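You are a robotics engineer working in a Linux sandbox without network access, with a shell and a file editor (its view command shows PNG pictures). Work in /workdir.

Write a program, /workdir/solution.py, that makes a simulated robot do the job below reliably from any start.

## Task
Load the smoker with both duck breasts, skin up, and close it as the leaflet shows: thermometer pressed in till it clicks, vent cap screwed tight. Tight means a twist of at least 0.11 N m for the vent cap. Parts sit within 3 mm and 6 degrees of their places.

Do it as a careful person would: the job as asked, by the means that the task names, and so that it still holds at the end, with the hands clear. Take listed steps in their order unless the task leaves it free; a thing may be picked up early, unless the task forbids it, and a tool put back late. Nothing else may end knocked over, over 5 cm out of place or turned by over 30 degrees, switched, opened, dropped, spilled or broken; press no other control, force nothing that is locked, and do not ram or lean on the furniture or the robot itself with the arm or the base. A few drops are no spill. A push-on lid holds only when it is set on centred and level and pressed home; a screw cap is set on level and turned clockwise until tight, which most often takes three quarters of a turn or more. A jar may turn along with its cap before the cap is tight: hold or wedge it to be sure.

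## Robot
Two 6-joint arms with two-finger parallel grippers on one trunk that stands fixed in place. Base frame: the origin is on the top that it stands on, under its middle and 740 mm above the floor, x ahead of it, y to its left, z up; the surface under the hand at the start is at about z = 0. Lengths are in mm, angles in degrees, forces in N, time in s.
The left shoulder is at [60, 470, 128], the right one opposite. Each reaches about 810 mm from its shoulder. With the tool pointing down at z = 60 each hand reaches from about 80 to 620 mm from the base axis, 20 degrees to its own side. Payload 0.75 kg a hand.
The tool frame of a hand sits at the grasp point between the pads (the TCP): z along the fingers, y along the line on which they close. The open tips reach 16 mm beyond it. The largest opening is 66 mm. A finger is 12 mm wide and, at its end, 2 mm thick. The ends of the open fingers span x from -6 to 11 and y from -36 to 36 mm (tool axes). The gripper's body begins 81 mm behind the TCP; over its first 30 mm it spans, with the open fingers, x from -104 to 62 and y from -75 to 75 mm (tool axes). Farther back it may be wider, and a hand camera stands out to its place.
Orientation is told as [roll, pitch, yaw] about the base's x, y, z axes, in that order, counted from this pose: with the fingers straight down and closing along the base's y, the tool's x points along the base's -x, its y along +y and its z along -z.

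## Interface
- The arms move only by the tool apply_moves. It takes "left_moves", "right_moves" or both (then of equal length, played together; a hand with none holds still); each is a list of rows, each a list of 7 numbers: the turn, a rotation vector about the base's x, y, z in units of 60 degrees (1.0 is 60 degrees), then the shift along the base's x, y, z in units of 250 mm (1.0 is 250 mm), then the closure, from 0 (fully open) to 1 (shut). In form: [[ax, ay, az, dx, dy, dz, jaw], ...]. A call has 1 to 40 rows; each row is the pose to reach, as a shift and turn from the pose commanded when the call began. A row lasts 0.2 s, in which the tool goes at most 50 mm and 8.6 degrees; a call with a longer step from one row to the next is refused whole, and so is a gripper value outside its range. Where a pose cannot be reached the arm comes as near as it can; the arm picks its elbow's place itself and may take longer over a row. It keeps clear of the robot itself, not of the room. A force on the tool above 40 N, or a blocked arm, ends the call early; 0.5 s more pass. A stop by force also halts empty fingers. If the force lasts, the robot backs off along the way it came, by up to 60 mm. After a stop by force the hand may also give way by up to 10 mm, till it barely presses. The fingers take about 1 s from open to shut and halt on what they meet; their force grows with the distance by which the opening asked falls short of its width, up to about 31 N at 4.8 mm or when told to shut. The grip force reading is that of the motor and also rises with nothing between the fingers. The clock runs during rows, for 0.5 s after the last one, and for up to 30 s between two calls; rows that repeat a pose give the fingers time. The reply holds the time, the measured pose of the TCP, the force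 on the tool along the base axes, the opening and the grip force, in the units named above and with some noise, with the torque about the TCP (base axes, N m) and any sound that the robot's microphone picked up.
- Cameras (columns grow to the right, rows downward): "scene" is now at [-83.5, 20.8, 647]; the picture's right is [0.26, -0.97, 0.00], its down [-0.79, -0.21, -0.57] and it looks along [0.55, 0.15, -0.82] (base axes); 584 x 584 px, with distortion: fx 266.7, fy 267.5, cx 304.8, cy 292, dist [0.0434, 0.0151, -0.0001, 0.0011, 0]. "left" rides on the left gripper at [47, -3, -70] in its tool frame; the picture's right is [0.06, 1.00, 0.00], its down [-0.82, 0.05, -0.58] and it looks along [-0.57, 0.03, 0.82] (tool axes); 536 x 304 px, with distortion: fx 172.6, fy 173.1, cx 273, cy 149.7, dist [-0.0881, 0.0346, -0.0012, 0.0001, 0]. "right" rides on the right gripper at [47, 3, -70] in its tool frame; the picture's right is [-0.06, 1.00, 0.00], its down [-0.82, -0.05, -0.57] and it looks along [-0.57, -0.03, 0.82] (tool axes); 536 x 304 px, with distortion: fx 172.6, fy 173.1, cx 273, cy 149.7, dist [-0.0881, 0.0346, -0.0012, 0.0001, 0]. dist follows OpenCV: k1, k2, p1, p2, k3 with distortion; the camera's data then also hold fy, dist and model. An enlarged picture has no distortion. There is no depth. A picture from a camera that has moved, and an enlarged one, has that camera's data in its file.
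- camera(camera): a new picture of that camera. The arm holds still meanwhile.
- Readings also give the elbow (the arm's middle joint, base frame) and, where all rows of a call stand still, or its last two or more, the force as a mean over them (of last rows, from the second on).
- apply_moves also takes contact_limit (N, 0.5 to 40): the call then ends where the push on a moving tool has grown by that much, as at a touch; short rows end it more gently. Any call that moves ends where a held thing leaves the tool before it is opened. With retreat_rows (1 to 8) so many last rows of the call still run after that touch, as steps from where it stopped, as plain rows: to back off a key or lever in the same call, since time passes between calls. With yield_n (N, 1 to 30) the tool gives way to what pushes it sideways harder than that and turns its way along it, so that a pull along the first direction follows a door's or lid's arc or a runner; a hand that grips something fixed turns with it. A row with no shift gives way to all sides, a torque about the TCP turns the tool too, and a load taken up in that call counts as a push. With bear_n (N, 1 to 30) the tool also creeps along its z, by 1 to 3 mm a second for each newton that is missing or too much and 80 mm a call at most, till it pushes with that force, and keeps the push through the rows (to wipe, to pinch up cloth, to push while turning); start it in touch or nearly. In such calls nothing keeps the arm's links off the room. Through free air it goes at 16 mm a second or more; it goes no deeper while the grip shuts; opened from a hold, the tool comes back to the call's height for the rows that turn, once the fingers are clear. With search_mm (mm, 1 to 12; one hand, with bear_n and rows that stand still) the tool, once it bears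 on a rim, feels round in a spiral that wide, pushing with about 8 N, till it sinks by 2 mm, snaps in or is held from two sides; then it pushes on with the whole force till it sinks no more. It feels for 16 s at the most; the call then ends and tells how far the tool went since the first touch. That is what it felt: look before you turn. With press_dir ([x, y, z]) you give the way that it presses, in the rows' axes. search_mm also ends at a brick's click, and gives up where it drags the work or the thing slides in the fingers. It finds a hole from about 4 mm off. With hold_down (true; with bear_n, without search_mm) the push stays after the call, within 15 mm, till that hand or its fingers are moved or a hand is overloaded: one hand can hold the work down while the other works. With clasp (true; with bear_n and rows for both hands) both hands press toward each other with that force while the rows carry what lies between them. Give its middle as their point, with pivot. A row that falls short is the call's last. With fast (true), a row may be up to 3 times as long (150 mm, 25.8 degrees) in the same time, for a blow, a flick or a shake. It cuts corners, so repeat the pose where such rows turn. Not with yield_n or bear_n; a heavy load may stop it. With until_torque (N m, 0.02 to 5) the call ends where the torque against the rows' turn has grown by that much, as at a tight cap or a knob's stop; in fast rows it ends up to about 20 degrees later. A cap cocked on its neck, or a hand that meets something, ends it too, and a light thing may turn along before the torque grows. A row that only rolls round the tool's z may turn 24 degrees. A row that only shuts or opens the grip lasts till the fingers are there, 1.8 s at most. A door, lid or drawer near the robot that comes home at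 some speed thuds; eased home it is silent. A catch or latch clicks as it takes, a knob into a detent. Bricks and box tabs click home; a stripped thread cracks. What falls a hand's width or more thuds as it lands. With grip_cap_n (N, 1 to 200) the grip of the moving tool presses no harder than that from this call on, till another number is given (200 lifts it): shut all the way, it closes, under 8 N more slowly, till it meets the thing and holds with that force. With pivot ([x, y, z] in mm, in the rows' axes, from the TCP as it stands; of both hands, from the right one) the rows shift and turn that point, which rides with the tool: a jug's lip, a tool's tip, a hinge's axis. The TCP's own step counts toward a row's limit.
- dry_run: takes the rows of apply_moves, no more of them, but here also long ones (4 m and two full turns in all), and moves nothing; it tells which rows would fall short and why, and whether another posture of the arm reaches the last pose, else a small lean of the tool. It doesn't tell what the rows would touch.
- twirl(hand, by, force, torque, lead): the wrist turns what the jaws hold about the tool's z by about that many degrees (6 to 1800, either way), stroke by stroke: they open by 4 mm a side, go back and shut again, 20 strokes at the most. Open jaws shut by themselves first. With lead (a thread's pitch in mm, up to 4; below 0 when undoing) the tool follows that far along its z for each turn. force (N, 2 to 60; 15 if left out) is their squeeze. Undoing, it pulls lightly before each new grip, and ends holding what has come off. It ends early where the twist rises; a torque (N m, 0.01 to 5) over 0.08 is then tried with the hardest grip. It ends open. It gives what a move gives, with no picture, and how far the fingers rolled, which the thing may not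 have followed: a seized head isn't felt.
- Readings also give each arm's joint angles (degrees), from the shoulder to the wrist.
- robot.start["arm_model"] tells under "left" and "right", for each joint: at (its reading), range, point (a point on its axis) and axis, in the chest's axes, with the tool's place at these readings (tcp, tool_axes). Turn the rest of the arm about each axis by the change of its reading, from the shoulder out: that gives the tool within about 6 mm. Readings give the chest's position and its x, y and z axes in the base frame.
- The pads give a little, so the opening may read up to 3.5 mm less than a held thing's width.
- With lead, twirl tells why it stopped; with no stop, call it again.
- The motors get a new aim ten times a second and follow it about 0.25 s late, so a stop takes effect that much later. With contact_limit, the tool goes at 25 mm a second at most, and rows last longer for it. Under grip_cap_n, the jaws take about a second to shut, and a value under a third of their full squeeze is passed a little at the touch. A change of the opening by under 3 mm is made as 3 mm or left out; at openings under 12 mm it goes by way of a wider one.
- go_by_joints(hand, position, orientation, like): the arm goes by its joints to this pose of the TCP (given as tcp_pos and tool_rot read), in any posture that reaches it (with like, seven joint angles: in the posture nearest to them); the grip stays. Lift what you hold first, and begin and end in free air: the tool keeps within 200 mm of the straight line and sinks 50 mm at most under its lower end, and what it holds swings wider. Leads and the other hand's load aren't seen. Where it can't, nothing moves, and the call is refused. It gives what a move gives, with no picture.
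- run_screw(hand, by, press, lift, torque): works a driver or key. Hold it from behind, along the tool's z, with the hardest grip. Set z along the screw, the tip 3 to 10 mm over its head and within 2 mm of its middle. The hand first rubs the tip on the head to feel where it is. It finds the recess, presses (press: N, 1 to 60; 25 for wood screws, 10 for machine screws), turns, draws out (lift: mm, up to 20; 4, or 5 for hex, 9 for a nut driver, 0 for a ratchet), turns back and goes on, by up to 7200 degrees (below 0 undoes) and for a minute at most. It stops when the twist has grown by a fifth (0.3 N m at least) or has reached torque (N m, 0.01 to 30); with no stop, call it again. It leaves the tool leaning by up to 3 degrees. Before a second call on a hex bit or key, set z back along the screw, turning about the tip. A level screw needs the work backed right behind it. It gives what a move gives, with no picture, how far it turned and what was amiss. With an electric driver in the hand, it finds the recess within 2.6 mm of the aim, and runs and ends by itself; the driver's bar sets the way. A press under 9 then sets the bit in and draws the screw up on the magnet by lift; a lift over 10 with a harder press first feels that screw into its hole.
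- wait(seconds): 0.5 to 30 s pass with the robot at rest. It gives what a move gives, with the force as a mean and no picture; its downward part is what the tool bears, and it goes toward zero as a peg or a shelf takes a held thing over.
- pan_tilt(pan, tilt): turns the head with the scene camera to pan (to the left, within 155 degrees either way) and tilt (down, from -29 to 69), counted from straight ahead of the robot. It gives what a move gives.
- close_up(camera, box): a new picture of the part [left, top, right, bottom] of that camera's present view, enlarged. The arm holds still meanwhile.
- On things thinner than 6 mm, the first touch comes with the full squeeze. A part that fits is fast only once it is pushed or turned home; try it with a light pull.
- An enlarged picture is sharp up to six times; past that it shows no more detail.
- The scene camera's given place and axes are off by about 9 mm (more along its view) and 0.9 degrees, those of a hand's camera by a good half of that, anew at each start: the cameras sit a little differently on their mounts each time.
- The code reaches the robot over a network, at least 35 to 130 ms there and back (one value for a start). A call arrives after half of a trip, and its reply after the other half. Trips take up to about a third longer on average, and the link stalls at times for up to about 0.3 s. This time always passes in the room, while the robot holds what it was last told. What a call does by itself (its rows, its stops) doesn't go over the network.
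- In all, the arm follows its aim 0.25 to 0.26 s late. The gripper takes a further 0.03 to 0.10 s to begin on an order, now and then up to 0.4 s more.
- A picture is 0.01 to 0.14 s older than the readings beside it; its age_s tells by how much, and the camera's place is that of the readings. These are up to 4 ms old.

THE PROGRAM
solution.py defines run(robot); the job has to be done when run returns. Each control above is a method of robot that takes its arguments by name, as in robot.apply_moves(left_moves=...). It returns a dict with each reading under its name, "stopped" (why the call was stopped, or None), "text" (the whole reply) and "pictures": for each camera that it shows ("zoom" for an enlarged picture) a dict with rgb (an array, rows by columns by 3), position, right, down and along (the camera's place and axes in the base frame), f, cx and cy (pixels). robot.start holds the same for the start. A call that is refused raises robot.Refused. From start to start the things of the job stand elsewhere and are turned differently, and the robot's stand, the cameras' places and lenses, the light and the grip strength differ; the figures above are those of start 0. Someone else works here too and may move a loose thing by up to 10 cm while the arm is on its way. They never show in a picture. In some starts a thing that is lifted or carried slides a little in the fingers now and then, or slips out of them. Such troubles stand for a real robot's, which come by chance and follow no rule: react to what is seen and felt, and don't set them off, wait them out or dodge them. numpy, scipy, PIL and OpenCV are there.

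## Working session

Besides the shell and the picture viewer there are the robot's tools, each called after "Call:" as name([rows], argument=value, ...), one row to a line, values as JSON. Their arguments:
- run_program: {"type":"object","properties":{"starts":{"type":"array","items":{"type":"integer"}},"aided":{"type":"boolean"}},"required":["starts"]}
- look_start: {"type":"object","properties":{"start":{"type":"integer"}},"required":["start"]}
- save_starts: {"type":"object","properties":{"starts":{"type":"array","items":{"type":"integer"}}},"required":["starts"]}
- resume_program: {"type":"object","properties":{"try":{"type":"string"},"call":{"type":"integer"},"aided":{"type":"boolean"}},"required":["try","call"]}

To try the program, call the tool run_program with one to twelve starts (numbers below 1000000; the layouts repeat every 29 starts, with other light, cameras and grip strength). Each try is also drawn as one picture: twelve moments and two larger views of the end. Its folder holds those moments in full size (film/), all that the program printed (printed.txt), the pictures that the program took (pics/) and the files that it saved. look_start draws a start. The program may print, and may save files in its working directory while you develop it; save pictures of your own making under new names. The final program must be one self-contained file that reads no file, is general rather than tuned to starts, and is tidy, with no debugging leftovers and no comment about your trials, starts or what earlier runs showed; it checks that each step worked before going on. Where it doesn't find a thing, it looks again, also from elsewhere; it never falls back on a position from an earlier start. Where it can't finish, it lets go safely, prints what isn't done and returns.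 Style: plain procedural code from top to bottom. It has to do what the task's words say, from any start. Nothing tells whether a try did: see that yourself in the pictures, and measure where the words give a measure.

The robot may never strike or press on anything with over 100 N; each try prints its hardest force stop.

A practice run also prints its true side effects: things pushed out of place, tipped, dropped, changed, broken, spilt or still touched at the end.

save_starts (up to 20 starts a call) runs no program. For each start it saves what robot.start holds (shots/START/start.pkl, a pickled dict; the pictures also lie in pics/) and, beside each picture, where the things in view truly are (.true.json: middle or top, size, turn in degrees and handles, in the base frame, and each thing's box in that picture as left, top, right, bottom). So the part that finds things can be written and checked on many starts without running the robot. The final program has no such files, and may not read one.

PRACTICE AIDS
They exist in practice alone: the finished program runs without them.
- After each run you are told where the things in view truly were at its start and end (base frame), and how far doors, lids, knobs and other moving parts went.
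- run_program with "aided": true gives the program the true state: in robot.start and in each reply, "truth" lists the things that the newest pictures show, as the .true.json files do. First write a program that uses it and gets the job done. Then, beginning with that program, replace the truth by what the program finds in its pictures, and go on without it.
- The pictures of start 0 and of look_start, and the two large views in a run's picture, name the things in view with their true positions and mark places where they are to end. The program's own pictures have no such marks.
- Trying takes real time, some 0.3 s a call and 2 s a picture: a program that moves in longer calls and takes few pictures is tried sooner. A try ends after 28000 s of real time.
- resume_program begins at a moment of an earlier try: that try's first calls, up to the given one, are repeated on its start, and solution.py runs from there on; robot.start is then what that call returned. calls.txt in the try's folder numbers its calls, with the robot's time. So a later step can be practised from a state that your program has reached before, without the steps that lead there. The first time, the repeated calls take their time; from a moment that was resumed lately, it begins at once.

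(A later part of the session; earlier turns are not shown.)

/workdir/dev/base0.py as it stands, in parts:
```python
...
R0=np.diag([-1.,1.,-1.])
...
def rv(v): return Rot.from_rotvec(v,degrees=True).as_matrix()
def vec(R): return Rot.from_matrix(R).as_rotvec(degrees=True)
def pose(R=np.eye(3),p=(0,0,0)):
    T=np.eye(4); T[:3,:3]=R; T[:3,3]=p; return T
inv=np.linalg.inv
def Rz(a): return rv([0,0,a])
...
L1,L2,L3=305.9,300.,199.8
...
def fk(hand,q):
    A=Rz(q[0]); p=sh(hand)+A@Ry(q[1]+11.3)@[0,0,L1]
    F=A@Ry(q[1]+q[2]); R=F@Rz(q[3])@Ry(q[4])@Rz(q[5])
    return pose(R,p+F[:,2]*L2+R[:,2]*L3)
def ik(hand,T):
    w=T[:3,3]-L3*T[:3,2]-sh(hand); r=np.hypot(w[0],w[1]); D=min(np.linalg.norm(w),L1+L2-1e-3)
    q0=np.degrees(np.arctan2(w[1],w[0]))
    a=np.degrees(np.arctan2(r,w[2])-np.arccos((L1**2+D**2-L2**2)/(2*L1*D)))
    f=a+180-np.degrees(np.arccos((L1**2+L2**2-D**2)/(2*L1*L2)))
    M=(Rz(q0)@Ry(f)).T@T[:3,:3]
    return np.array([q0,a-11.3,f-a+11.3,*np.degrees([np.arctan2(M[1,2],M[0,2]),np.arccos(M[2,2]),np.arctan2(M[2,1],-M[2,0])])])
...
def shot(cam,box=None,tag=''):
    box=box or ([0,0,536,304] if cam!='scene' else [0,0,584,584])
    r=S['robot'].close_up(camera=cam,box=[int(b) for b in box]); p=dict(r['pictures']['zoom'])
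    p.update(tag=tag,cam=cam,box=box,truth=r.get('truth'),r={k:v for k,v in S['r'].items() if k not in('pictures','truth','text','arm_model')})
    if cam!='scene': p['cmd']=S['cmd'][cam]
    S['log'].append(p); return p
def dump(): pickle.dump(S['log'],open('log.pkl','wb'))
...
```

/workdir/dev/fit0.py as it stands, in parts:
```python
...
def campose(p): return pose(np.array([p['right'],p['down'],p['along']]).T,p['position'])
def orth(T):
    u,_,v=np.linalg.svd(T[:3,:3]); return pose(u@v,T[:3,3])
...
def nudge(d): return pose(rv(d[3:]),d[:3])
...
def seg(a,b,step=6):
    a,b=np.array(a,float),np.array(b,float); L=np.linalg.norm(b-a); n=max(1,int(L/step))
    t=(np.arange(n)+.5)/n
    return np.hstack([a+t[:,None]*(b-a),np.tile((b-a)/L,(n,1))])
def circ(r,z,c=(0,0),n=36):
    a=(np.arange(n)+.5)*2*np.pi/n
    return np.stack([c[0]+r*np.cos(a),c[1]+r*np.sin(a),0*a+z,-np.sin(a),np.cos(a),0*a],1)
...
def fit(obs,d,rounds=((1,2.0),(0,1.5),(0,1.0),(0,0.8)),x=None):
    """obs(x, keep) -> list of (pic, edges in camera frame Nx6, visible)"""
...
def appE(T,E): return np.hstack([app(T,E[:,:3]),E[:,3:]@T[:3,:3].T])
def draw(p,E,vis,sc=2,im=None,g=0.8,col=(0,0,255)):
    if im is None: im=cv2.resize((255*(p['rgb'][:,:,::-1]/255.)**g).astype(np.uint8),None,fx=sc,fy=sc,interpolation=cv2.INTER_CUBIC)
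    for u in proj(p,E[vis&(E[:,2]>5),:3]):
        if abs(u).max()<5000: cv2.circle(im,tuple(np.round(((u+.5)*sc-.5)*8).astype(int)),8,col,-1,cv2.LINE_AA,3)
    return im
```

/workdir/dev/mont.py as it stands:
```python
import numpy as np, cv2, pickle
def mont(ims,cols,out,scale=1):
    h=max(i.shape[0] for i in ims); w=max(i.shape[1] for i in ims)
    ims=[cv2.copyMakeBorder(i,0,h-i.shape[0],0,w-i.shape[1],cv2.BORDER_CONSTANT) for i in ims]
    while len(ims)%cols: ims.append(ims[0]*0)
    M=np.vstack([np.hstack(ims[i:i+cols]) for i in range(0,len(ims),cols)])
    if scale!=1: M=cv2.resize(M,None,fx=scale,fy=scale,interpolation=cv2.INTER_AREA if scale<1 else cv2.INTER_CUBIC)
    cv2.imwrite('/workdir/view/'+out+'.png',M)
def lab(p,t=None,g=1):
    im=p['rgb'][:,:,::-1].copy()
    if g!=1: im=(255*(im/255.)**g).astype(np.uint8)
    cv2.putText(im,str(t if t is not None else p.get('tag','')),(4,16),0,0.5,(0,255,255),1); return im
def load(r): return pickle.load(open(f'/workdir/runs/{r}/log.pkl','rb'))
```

View /workdir/view/a.png

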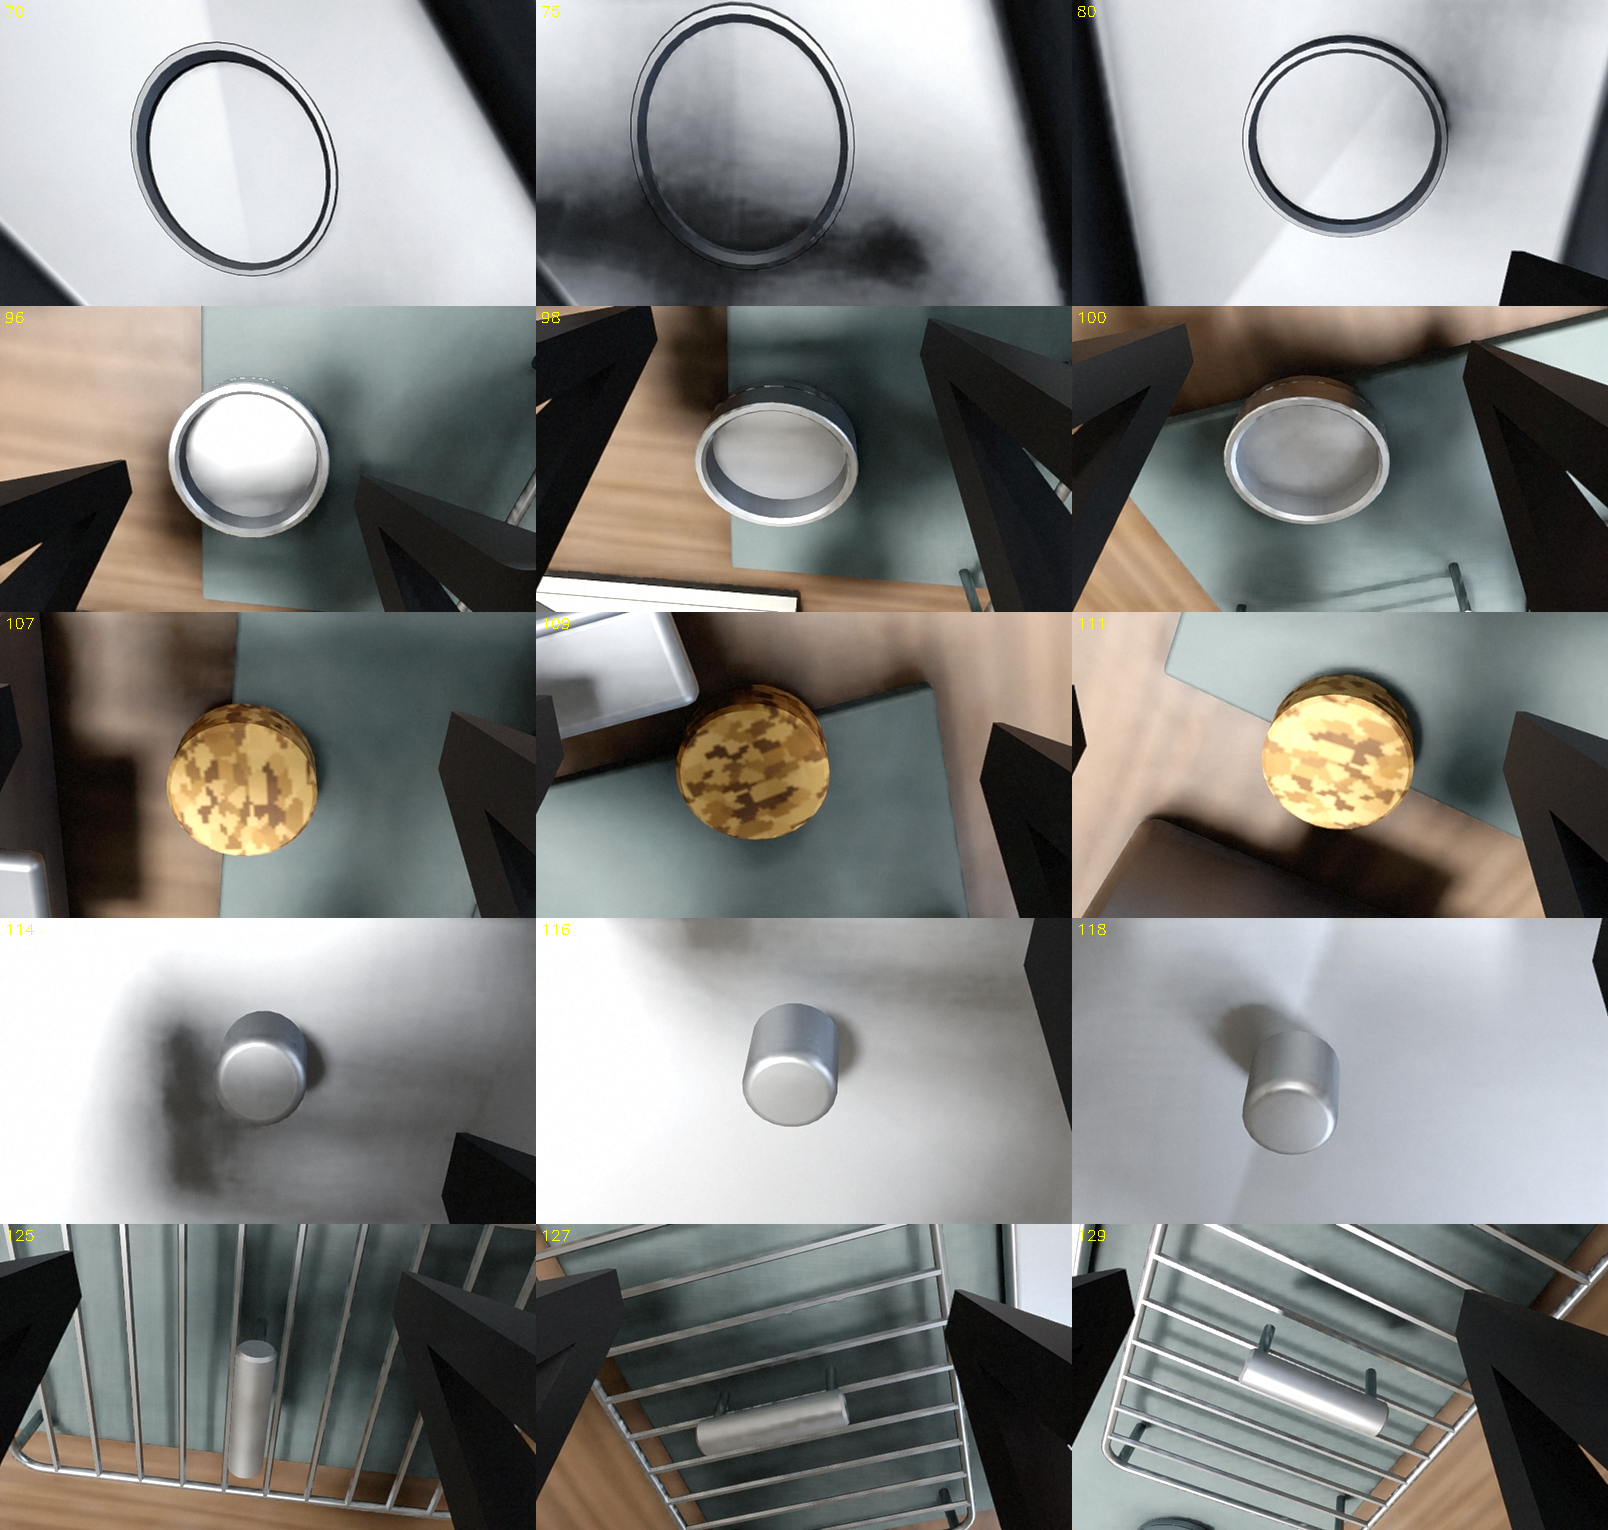

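View /workdir/view/b.png

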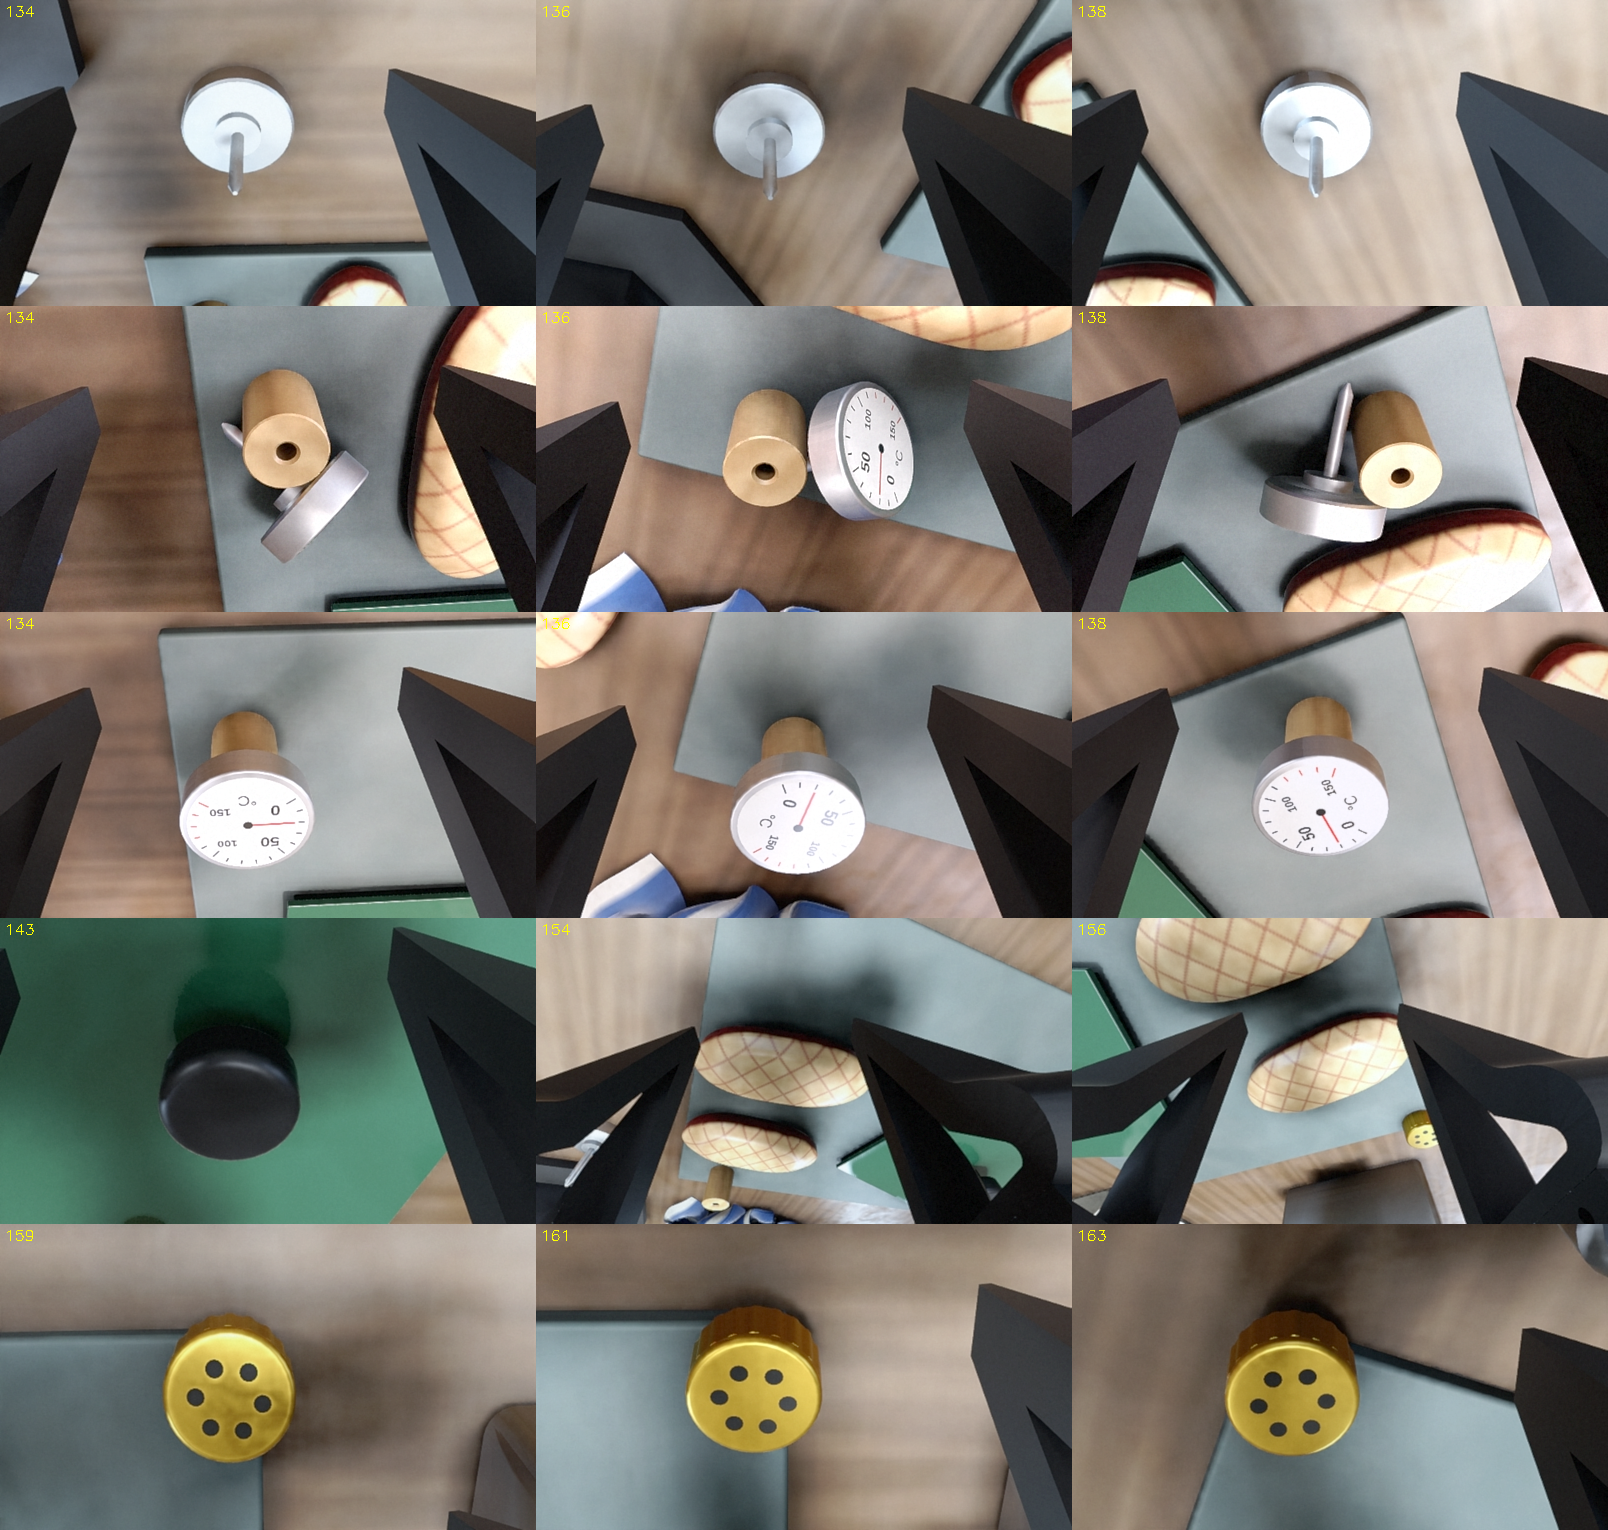

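```bash
cd /workdir/dev; cat > m_pan3.py <<'EOF'
from fit0 import *
from mont import *
np.set_printoptions(precision=1,suppress=True,linewidth=160)
G=dict(lx=101.5,lo=118.3,lz=27.6,fz=2.8,ri=28.8,rm=30.8,ro=33,rz=7.5,rc=5.,t=2.2,hz=80.,wy=80.3)
def pan(G,eye):
    E=[];V=[]
    def add(e,v=True,inside=False):
        v=np.ones(len(e),bool)&v
        if inside:
            k=(94-e[:,2])/(eye[2]-e[:,2]); q=e[:,:2]+np.minimum(k,1)[:,None]*(eye[:2]-e[:,:2]); v&=(abs(q)<[115,77]).all(1)
        E.append(e);V.append(v)
    for s in(-1,1):
        for t in(0,G['t']):
            add(seg((-110,s*(82.5-t),94),(110,s*(82.5-t),94),10)); add(seg((s*(120-t),-72,94),(s*(120-t),72,94),10))
        add(seg((s*G['lx'],-60,G['lz']),(s*G['lx'],60,G['lz'])),inside=True)
        add(seg((s*G['lo'],-60,G['lz']),(s*G['lo'],60,G['lz'])),inside=True)
        add(seg((s*G['lx'],-60,G['fz']),(s*G['lx'],60,G['fz'])),s*eye[0]<95,inside=True)
        add(seg((-90,s*G['wy'],G['fz']),(90,s*G['wy'],G['fz']),10),inside=True)
        add(seg((s*142,-24,G['hz']),(s*142,24,G['hz'])),s*eye[0]>-50)
    add(circ(G['rm'],G['rz']),inside=True); add(circ(G['ro'],G['rz']),inside=True)
    c=circ(G['ri'],G['rc']); near=(c[:,:2]*(eye[:2]-c[:,:2])).sum(1)>0
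    add(c,near,inside=True); add(circ(G['ri'],G['fz']),~near,inside=True)
    return np.vstack(E),np.concatenate(V)
def fmask(p):
    h,w=p['rgb'].shape[:2]; m=np.zeros((h,w),np.uint8)
    for poly in ([(-50,195),(205,118),(226,122),(226,150),(180,330),(-50,330)],[(590,190),(340,122),(322,125),(322,150),(370,330),(590,330)]):
        u=(np.array(poly,float)-[273,150])/166*p['f']+[p['cx'],p['cy']]
        cv2.fillPoly(m,[u.astype(np.int32)],1)
    p['mask']=m
sc=np.array([8,8,8,3,3,3.])
def vobs(v,x,g):
    T=inv(v['C']@nudge(x*sc))@v['T0']; E,vis=pan(g,inv(T)[:3,3]); return [(p,appE(T,E),vis) for p in v['ps']]
if __name__=='__main__':
  views=[]
  for run in('007_start18','007_start21','007_start16'):
    L=load(run); t=[t for t in L[20]['truth'] if t['name']=='smoker pan'][0]; T0=pose(Rz(t['yaw']),t['centre'][:2]+[0])
    for i,p in enumerate(L):
        if p['tag'][:3] in('hys','rnd'):
            ps=[p]+([L[i+1]] if L[i+1]['tag']=='ring' else [])
            for q in ps: fmask(q)
            views.append(dict(ps=ps,T0=T0,C=orth(campose(p)),run=run,tag=p['tag']))
  good=[v for v in views if len(v['ps'])==2]
  for it in range(2):
    for v in good: v['x'],v['q'],_,n=fit(lambda x:vobs(v,x,G),6,rounds=((1,2),(1,1.5),(0,1.5),(0,1)),x=v.get('x'))
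    keys=list(G); nk=len(keys)
    def obs(x):
        g={k:G[k]+x[i]*3 for i,k in enumerate(keys)}
        return sum((vobs(v,x[nk+6*i:nk+6*i+6],g) for i,v in enumerate(good)),[])
    x,q,_,n=fit(obs,nk+6*len(good),rounds=((0,2),(0,1.5),(0,1),(0,1)),x=np.concatenate([np.zeros(nk)]+[v['x'] for v in good]))
    G.update({k:round(float(G[k]+x[i]*3),2) for i,k in enumerate(keys)}); print(G,q)
    for i,v in enumerate(good): v['x']=x[nk+6*i:nk+6*i+6]
  mont([draw(*vobs(good[i],good[i]['x'],G)[1]) for i in(5,7)],2,'a',0.75)
  out=[]
  for v in views:
    x,q,cov,n=fit(lambda x:vobs(v,x,G),6,rounds=((1,2),(1,1.5),(0,1.5),(0,1)),x=v.get('x'))
    out.append(dict(run=v['run'],tag=v['tag'],C=v['C'],Ct=v['C']@nudge(x*sc),q=q,r=v['ps'][0]['r'],cmd=v['ps'][0]['cmd']))
    for p in v['ps']: p.pop('g')
  pickle.dump(out,open('armerr.pkl','wb'))
EOF
time python3 m_pan3.py
cat > m_arm.py <<'EOF'
from fit0 import *
from scipy.optimize import least_squares
np.set_printoptions(precision=2,suppress=True,linewidth=180)
D=pickle.load(open('armerr.pkl','rb'))
def rd(r,h='left'): return pose(Rot.from_euler('xyz',r[h+'_tool_rot'],degrees=True).as_matrix()@R0,r[h+'_tcp_pos'])
for run in('007_start18','007_start21','007_start16'):
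    V=[v for v in D if v['run']==run]
    M=orth(np.mean([inv(rd(v['r']))@v['C'] for v in V],0))
    for v in V: v['qr']=ik('left',v['C']@inv(M))
    def sag(q):
        a,f=np.radians([q[1]+11.3,q[1]+q[2]]); return np.array([0,np.sin(a),np.sin(f),0,0,0])
    def model(x,v):
        q=v['qr']+x[:6]; q[1]+=x[15]*sag(q)[1]; 
        T=fk('left',q)
        return pose(p=x[12:15])@T@M@nudge(x[6:12])
    def err(x,v):
        E=model(x,v); Tt=v['Ct']@inv(M);Te=E@inv(M); return np.r_[Tt[:3,3]-Te[:3,3],vec(Tt[:3,:3]@Te[:3,:3].T)]
    sd=np.r_[[2]*6,3,3,3,.4,.4,.4,2,2,2,1]
    x=least_squares(lambda x:np.r_[np.concatenate([err(x,v)*[1,1,1,3,3,3] for v in V]),x/sd],np.zeros(16),loss='soft_l1').x
    print(run,x); e=np.array([err(x,v) for v in V]); print('rms hys',np.sqrt((e[:48]**2).mean(0)),'rnd',np.sqrt((e[48:]**2).mean(0)))
    if run=='007_start21': print(M); print(np.c_[e[48:],[v['q'] for v in V[48:]]])
    for j in range(6):
        W=V[8*j:8*j+8]
        qt=np.array([ik('left',pose(p=-x[12:15])@v['Ct']@inv(nudge(x[6:12]))@inv(M)) for v in W]); qr=np.array([v['qr'] for v in W]); qc=np.array([ik('left',v['cmd']) for v in W])
        d=(qt-qr)[:,j]; print(j,'true-read',d-d.mean(),'read-cmd',(qr-qc)[:,j])
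EOF
python3 m_arm.py
```

```text
{'lx': 100.97, 'lo': 118.58, 'lz': 27.48, 'fz': 4.5, 'ri': 29.08, 'rm': 30.87, 'ro': 32.39, 'rz': 10.38, 'rc': 8.74, 't': 2.76, 'hz': 79.17, 'wy': 78.99} 0.7835376865643539
{'lx': 100.76, 'lo': 118.37, 'lz': 27.84, 'fz': 5.02, 'ri': 29.02, 'rm': 30.8, 'ro': 32.32, 'rz': 10.91, 'rc': 9.32, 't': 2.84, 'hz': 79.03, 'wy': 78.77} 0.7929371930048483
007_start18 [-0.53  0.14 -0.07  1.47 -0.14 -2.57 -2.22 -4.78 -2.77  0.34  0.01 -0.04 -0.12 -1.53 -0.12  0.15]
rms hys [0.46 0.3  0.19 0.08 0.21 0.08] rnd [0.49 1.26 1.5  0.41 0.33 0.16]
0 true-read [-0.04 -0.09 -0.05  0.03  0.25 -0.11 -0.2   0.21] read-cmd [-0.04 -0.07  0.15  0.18  0.26  0.22 -0.17 -0.07]
1 true-read [-0.05  0.04  0.08 -0.11 -0.08  0.02  0.08  0.04] read-cmd [-0.93 -0.78  0.39  1.37  1.31  1.32  0.1  -1.07]
2 true-read [ 0.01 -0.04 -0.09  0.03 -0.01  0.16 -0.06  0.01] read-cmd [0.39 0.31 1.27 1.08 1.28 0.99 0.46 0.4 ]
3 true-read [ 0.16  0.27 -0.17 -0.19 -0.17  0.32 -0.09 -0.13] read-cmd [-0.2  -0.24  0.05  0.15 -0.05  0.18 -0.12 -0.04]
4 true-read [ 0.18  0.    0.19  0.1   0.19 -0.45 -0.19 -0.02] read-cmd [-0.57 -0.42  0.22  0.2   0.33 -0.18 -0.46 -0.91]
5 true-read [-0.07 -0.12  0.04  0.04  0.03  0.08  0.02 -0.01] read-cmd [ 0.04  0.01  0.01  0.26  0.34  0.36 -0.36 -0.17]
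007_start21 [ 1.01  0.29 -0.85 -2.77  1.99 -0.39  6.31  4.28 -1.03  0.06  0.41  0.14  1.92  1.98  0.13 -0.  ]
rms hys [1.84 0.59 0.27 0.17 0.37 0.11] rnd [1.41 1.15 1.2  0.38 0.42 0.18]
[[  0.06  -0.82  -0.57  47.13]
 [  1.     0.05   0.03  -2.37]
 [  0.    -0.57   0.82 -70.95]
 [  0.     0.     0.     1.  ]]
[[ 1.11 -1.56  0.54  0.43  0.57  0.15  0.79]
 [ 2.67 -0.52  2.48  0.4   0.8  -0.09  0.73]
 [ 0.74 -0.02  0.05 -0.01  0.41  0.05  0.79]
 [-1.02 -1.4   1.61  0.38 -0.32  0.27  0.74]
 [ 0.42 -0.14 -0.51 -0.04  0.13 -0.02  0.8 ]
 [-2.31 -0.25  1.89  0.24 -0.83  0.14  0.77]
 [ 0.55  1.48 -0.23 -0.42  0.21 -0.05  0.74]
 [ 1.7   0.52  0.23 -0.22  0.32  0.17  0.81]
 [ 1.83 -0.01 -1.48 -0.26  0.47  0.08  0.79]
 [ 1.1   1.07 -0.8  -0.36  0.23 -0.08  0.78]
 [ 0.33  0.31 -0.24 -0.08  0.25  0.07  0.76]
 [ 0.77  0.84  0.59 -0.08  0.33  0.17  0.76]
 [ 1.02  0.28 -0.43 -0.26  0.24 -0.09  0.77]
 [ 0.8   2.76 -0.25 -0.81 -0.01  0.11  0.77]
 [-2.16 -1.54  1.02  0.36 -0.46  0.29  0.78]
 [ 0.53  1.83 -0.33 -0.38  0.12 -0.04  0.74]
 [ 1.42  1.08 -0.67 -0.47  0.43 -0.02  0.81]
 [-0.88 -0.8   2.92  0.76 -0.14  0.05  0.77]
 [ 0.87 -1.43  0.28  0.16  0.23  0.37  0.75]
 [-2.33 -0.26  1.37  0.12 -0.63  0.46  0.78]]
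0 true-read [-0.35 -0.27 -0.3   0.45  0.39  0.17  0.36 -0.44] read-cmd [-0.44 -0.38 -0.02 -0.15 -0.14 -0.11 -0.45 -0.47]
1 true-read [ 0.19 -0.21  0.1   0.11 -0.2  -0.34  0.23  0.12] read-cmd [-0.37 -0.46  0.75  1.22  1.23  1.38  0.12 -0.55]
2 true-read [ 0.59  0.17  0.16  0.15  0.05 -0.44 -0.36 -0.31] read-cmd [-0.09 -0.13  0.41  0.47  0.42  0.23 -0.24 -0.16]
3 true-read [ 0.26  0.13  0.27 -0.23 -0.33 -0.24 -0.27  0.41] read-cmd [0.52 0.34 0.8  0.89 0.84 0.87 0.62 0.5 ]
4 true-read [ 0.34  0.29 -0.17 -0.14 -0.02 -0.33 -0.2   0.23] read-cmd [ 0.24 -0.03  0.14  0.38  0.28  0.42 -0.21 -0.22]
5 true-read [-0.12  0.18 -0.12 -0.35  0.2   0.11  0.15 -0.05] read-cmd [-0.46 -0.64 -0.08  0.01 -0.12 -0.02 -0.82 -0.97]
007_start16 [ 1.13 -0.15 -0.51 -3.35  1.48  1.46  0.39  4.84 -1.74  0.93  0.08  0.11  3.34  3.16 -0.68  0.06]
rms hys [0.28 0.37 0.21 0.11 0.07 0.07] rnd [0.84 0.69 1.06 0.3  0.23 0.15]
0 true-read [-0.11 -0.09 -0.03 -0.1   0.06  0.06  0.29 -0.08] read-cmd [0.34 0.23 0.64 0.73 0.57 0.59 0.34 0.21]
1 true-read [ 0.03  0.03  0.03 -0.01  0.    0.07 -0.14 -0.01] read-cmd [-0.19 -0.46  0.77  1.7   2.06  2.17  0.96 -0.24]
2 true-read [ 0.   -0.05 -0.07 -0.13  0.    0.31  0.09 -0.16] read-cmd [-0.94 -0.71 -0.09 -0.24 -0.22 -0.22 -1.01 -0.89]
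3 true-read [ 0.02 -0.14  0.1   0.05 -0.11 -0.06  0.04  0.11] read-cmd [-1.13 -1.31 -0.74 -0.71 -0.76 -0.9  -1.11 -1.1 ]
4 true-read [-0.07  0.18  0.15  0.07 -0.07 -0.12 -0.24  0.11] read-cmd [0.87 0.6  1.2  1.55 1.39 1.55 0.9  1.13]
5 true-read [-0.05  0.01  0.16 -0.05  0.02  0.02 -0.05 -0.06] read-cmd [0.54 0.37 0.75 0.7  0.97 0.88 0.16 0.43]
real	0m49.196s
user	1m27.013s
sys	0m1.037s
```

View /workdir/view/a.png

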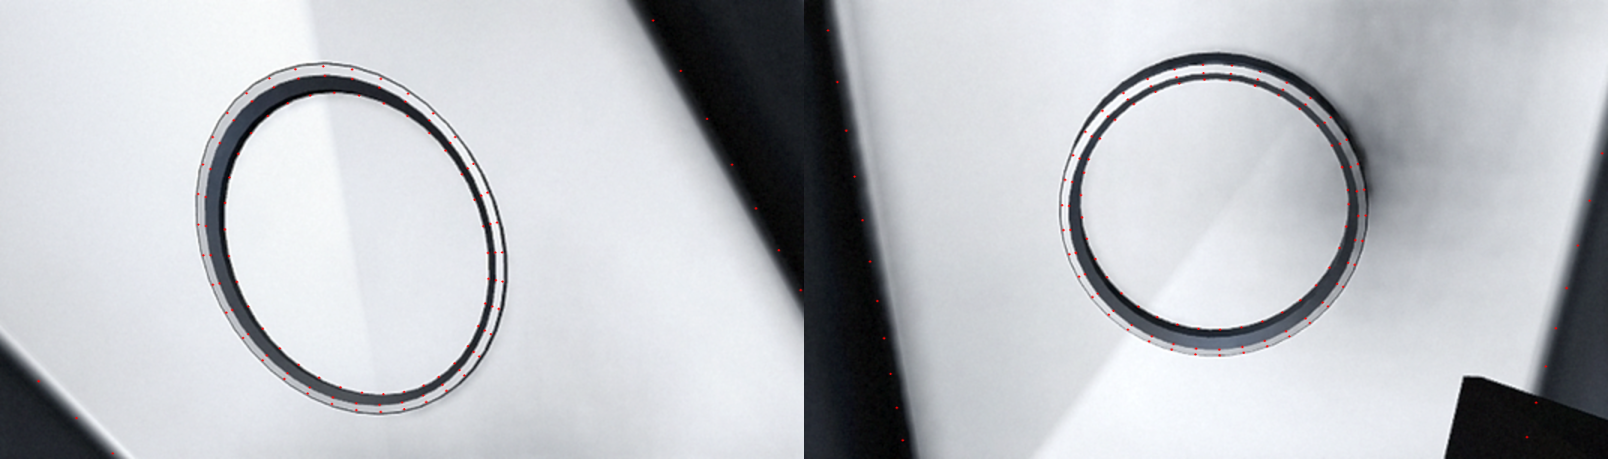

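```bash
cd /workdir
cd dev; python3 -c "
from mont import *
L=load('007_start21');L2=load('007_start16')
def grid(p,g=0.5,s=1.5):
    im=cv2.resize(lab(p,g=g),None,fx=s,fy=s,interpolation=cv2.INTER_CUBIC)
    for x in range(0,536,50): cv2.line(im,(int(x*s),0),(int(x*s),6),(0,0,255)); cv2.putText(im,str(x),(int(x*s),30),0,0.35,(0,0,255))
    for y in range(0,306,50): cv2.line(im,(0,int(y*s)),(6,int(y*s)),(0,0,255)); cv2.putText(im,str(y),(8,int(y*s)),0,0.35,(0,0,255))
    return im
mont([grid(L[i]) for i in (0,1,4,5,8,9)],2,'a')
print([(L[i]['f'],L[i]['cx'],L[i]['cy']) for i in (0,1)])
L=L2
print([ (p['tag'],[t['centre'] for t in p['truth'] if t['name']=='wire rack'],p['r']['left_tcp_pos']) for p in L[110:124]][::2])
"
```

```text
[(165.7, 271.4, 150.0), (434.5, 269.3, 142.6)]
[('oak chip puck', [[459.0, 502.0, 37.0]], [317.6, 391.0, 119.4]), ('drip tray', [[459.0, 502.0, 37.0]], [294.2, 505.8, 171.3]), ('drip trayz', [[459.0, 502.0, 37.0]], [292.1, 507.4, 82.2]), ('drip trayz', [[459.0, 502.0, 37.0]], [242.4, 505.8, 76.5]), ('drip trayz', [[459.0, 502.0, 37.0]], [271.5, 459.7, 78.8]), ('drip trayz', [[459.0, 502.0, 37.0]], [274.4, 550.6, 79.8]), ('wire rack', [[460.0, 458.0, 37.0]], [459.2, 502.3, 112.6])]
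```

View /workdir/view/a.png

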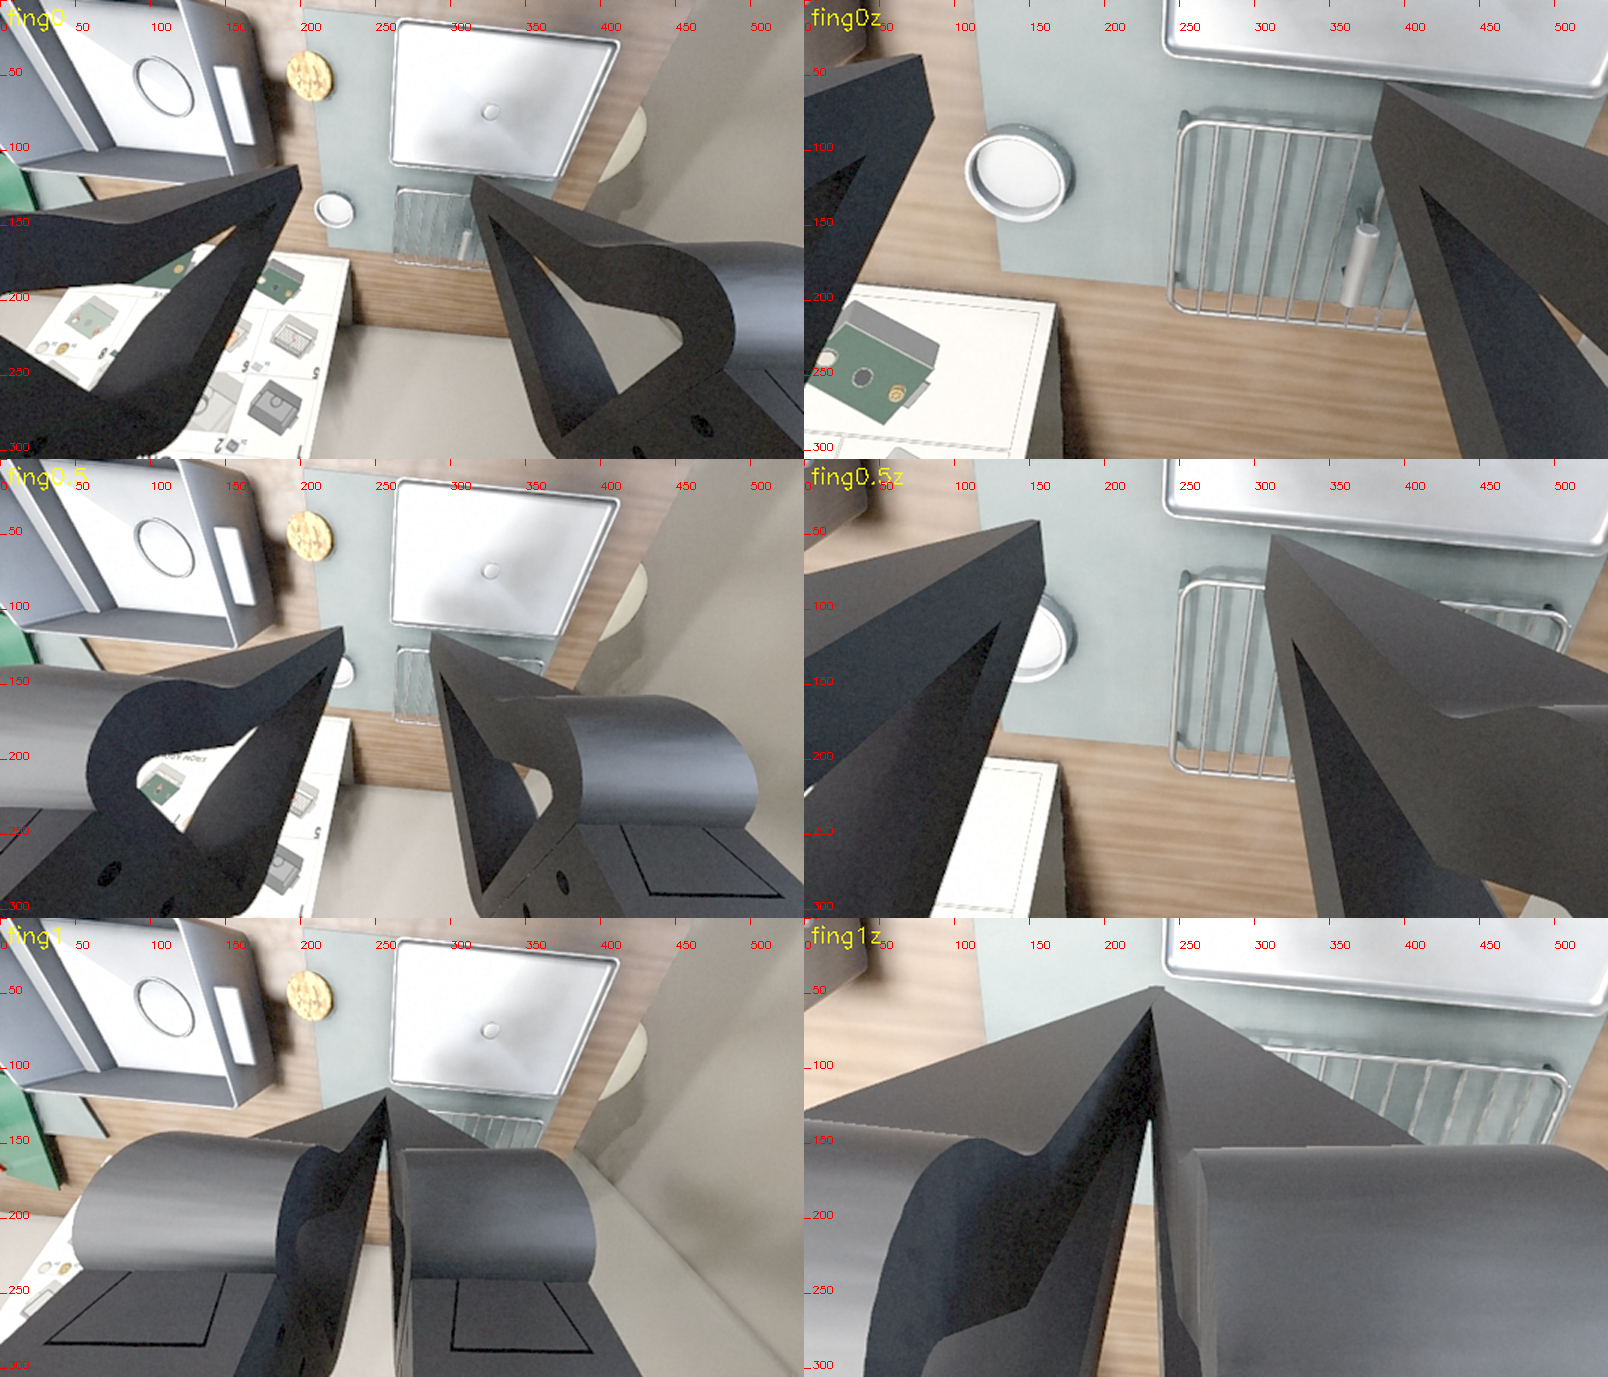

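```bash
cd /workdir/dev; cat > m_fing.py <<'EOF'
from fit0 import *
from mont import *
np.set_printoptions(precision=2,suppress=True,linewidth=180)
def rd(r,h): return pose(Rot.from_euler('xyz',r[h+'_tool_rot'],degrees=True).as_matrix()@R0,r[h+'_tcp_pos'])
G=dict(ax=7.5,ay=0.,az=16.,bx=-2.5,by=0.,bz=16.,ex=7.5,ey=1.,cx=13.,cy=14.,dx=-10.,dy=2.)
def finger(G,w):
    E=[]
    for s in(-1,1):
        f=lambda x,y,z:(x,s*(w/2+y),z)
        E+=[seg(f(G['ax'],G['ay'],G['az']),f(G['bx'],G['by'],G['bz']),1.01*np.hypot(G['ax']-G['bx'],G['az']-G['bz'])/8.5)[1:-1]]
        for a,b in((f(G['ex'],G['ey'],G['az']),f(G['cx'],G['cy'],-10)),(f(G['bx'],G['by'],G['bz']),f(G['dx'],G['dy'],-24))):
            E+=[seg(a,b,np.linalg.norm(np.subtract(a,b))/14.5)]
    return np.vstack(E)
views=[];Ms={'left':[],'right':[]}
for s in range(29):
    d=pickle.load(open(f'../shots/{s}/start.pkl','rb'))
    for h in Ms:
        p=d['pictures'][h]; K=np.array([[p['f'],0,p['cx']],[0,p['fy'],p['cy']],[0,0,1]]); K2=np.array([[250,0,268],[0,250,120],[0,0,1.]])
        M=inv(rd(d,h))@orth(campose(p)); Ms[h].append(M)
        views.append(dict(ps=[dict(rgb=cv2.undistort(p['rgb'],K,p['dist'],None,K2),f=250,cx=268,cy=120,w=66)],h=h,tag=s))
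for h in Ms: print(np.std([M[:3,3] for M in Ms[h]],0)); Ms[h]=orth(np.mean(Ms[h],0)); print(Ms[h][:3,3],vec(Ms[h][:3,:3]))
for run in('007_start18','007_start21','007_start16'):
    L=load(run)
    for h,o in(('left',0),('right',10)):
        ps=[L[o+i] for i in(1,3,5,0,4)]
        for p in ps: p['w']=p['r'][h+'_width']
        views.append(dict(ps=ps,h=h,tag=run))
sc=np.array([3,3,3,.35,.35,.35])
def vobs(v,x,g):
    T=inv(pose(p=x[:3]*3)@Ms[v['h']]@pose(rv(x[3:]*.35))); return [(p,(E:=appE(T,finger(g,p['w']))),np.ones(len(E),bool)) for p in v['ps']]
for it in range(4):
    for v in views: v['x'],v['q'],v['cov'],n=fit(lambda x:vobs(v,x,G),6,rounds=((1,3-it*.5),(1,1.5),(0,1.5),(0,1)))
    good=views[-6:]; keys=list(G); nk=len(keys)
    def obs(x):
        g={k:G[k]+x[i]*3 for i,k in enumerate(keys)}
        return sum((vobs(v,x[nk+6*i:nk+6*i+6],g) for i,v in enumerate(good)),[])
    x,q,_,n=fit(obs,nk+6*len(good),rounds=((0,4),(0,3),(0,2),(0,1.5),(0,1),(0,1)),x=np.concatenate([np.zeros(nk)]+[v['x'] for v in good]))
    G.update({k:round(float(G[k]+x[i]*3),2) for i,k in enumerate(keys)}); print(G,q)
    for i,v in enumerate(good): v['x']=x[nk+6*i:nk+6*i+6]
X=np.array([v['x']*sc for v in views]); Q=np.array([v['q'] for v in views])
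print(X[-6:],Q[-6:]); print('mean',X[:58][Q[:58]>.7].mean(0),'sd',X[:58][Q[:58]>.7].std(0),np.sort(Q)[:10])
print(np.sqrt(np.diag(views[-1]['cov']))*sc)
mont([draw(*vobs(views[i],views[i]['x'],G)[j]) for i,j in((-4,0),(-1,2))],2,'a',0.75)
EOF
python3 m_fing.py
```

```text
[0.4  0.38 0.19]
[ 47.32  -2.73 -70.87] [-28.08 -26.45  83.63]
[1.09 0.97 0.16]
[ 47.26   2.5  -70.55] [-26.86 -28.53  90.21]
{'ax': 7.49, 'ay': 0.02, 'az': 16.66, 'bx': -2.1, 'by': -0.09, 'bz': 16.37, 'ex': 7.67, 'ey': 1.57, 'cx': 13.11, 'cy': 13.19, 'dx': -16.59, 'dy': 3.97} 0.9036307501533661
{'ax': 7.47, 'ay': 0.03, 'az': 17.07, 'bx': -2.63, 'by': -0.11, 'bz': 16.7, 'ex': 7.08, 'ey': 1.6, 'cx': 12.63, 'cy': 13.33, 'dx': -17.42, 'dy': 4.06} 0.90606393537878
{'ax': 7.46, 'ay': 0.04, 'az': 17.22, 'bx': -2.87, 'by': -0.11, 'bz': 16.8, 'ex': 6.82, 'ey': 1.59, 'cx': 12.4, 'cy': 13.39, 'dx': -17.7, 'dy': 4.07} 0.9068381180102818
{'ax': 7.46, 'ay': 0.05, 'az': 17.26, 'bx': -2.97, 'by': -0.11, 'bz': 16.84, 'ex': 6.72, 'ey': 1.59, 'cx': 12.3, 'cy': 13.42, 'dx': -17.82, 'dy': 4.08} 0.9073499355983998
[[ 4.51 -3.01  3.52  0.09 -0.02  0.23]
 [-1.73 -0.9   2.69 -0.21 -0.21  0.14]
 [-3.54  7.31 -0.02 -0.15  0.39 -0.05]
 [ 2.57  7.16 -3.15 -0.09  0.36  0.01]
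 [-3.38  1.01 -2.48  0.35  0.07 -0.03]
 [ 1.99  2.43 -0.67  0.03  0.08  0.55]] [0.93 0.92 0.91 0.88 0.9  0.89]
mean [-0.51  0.53  0.6  -0.    0.03  0.04] sd [4.   3.6  4.07 0.09 0.1  0.25] [0.22 0.24 0.27 0.36 0.36 0.41 0.43 0.45 0.46 0.53]
[0.27 0.37 0.29 0.22 0.21 0.08]
```

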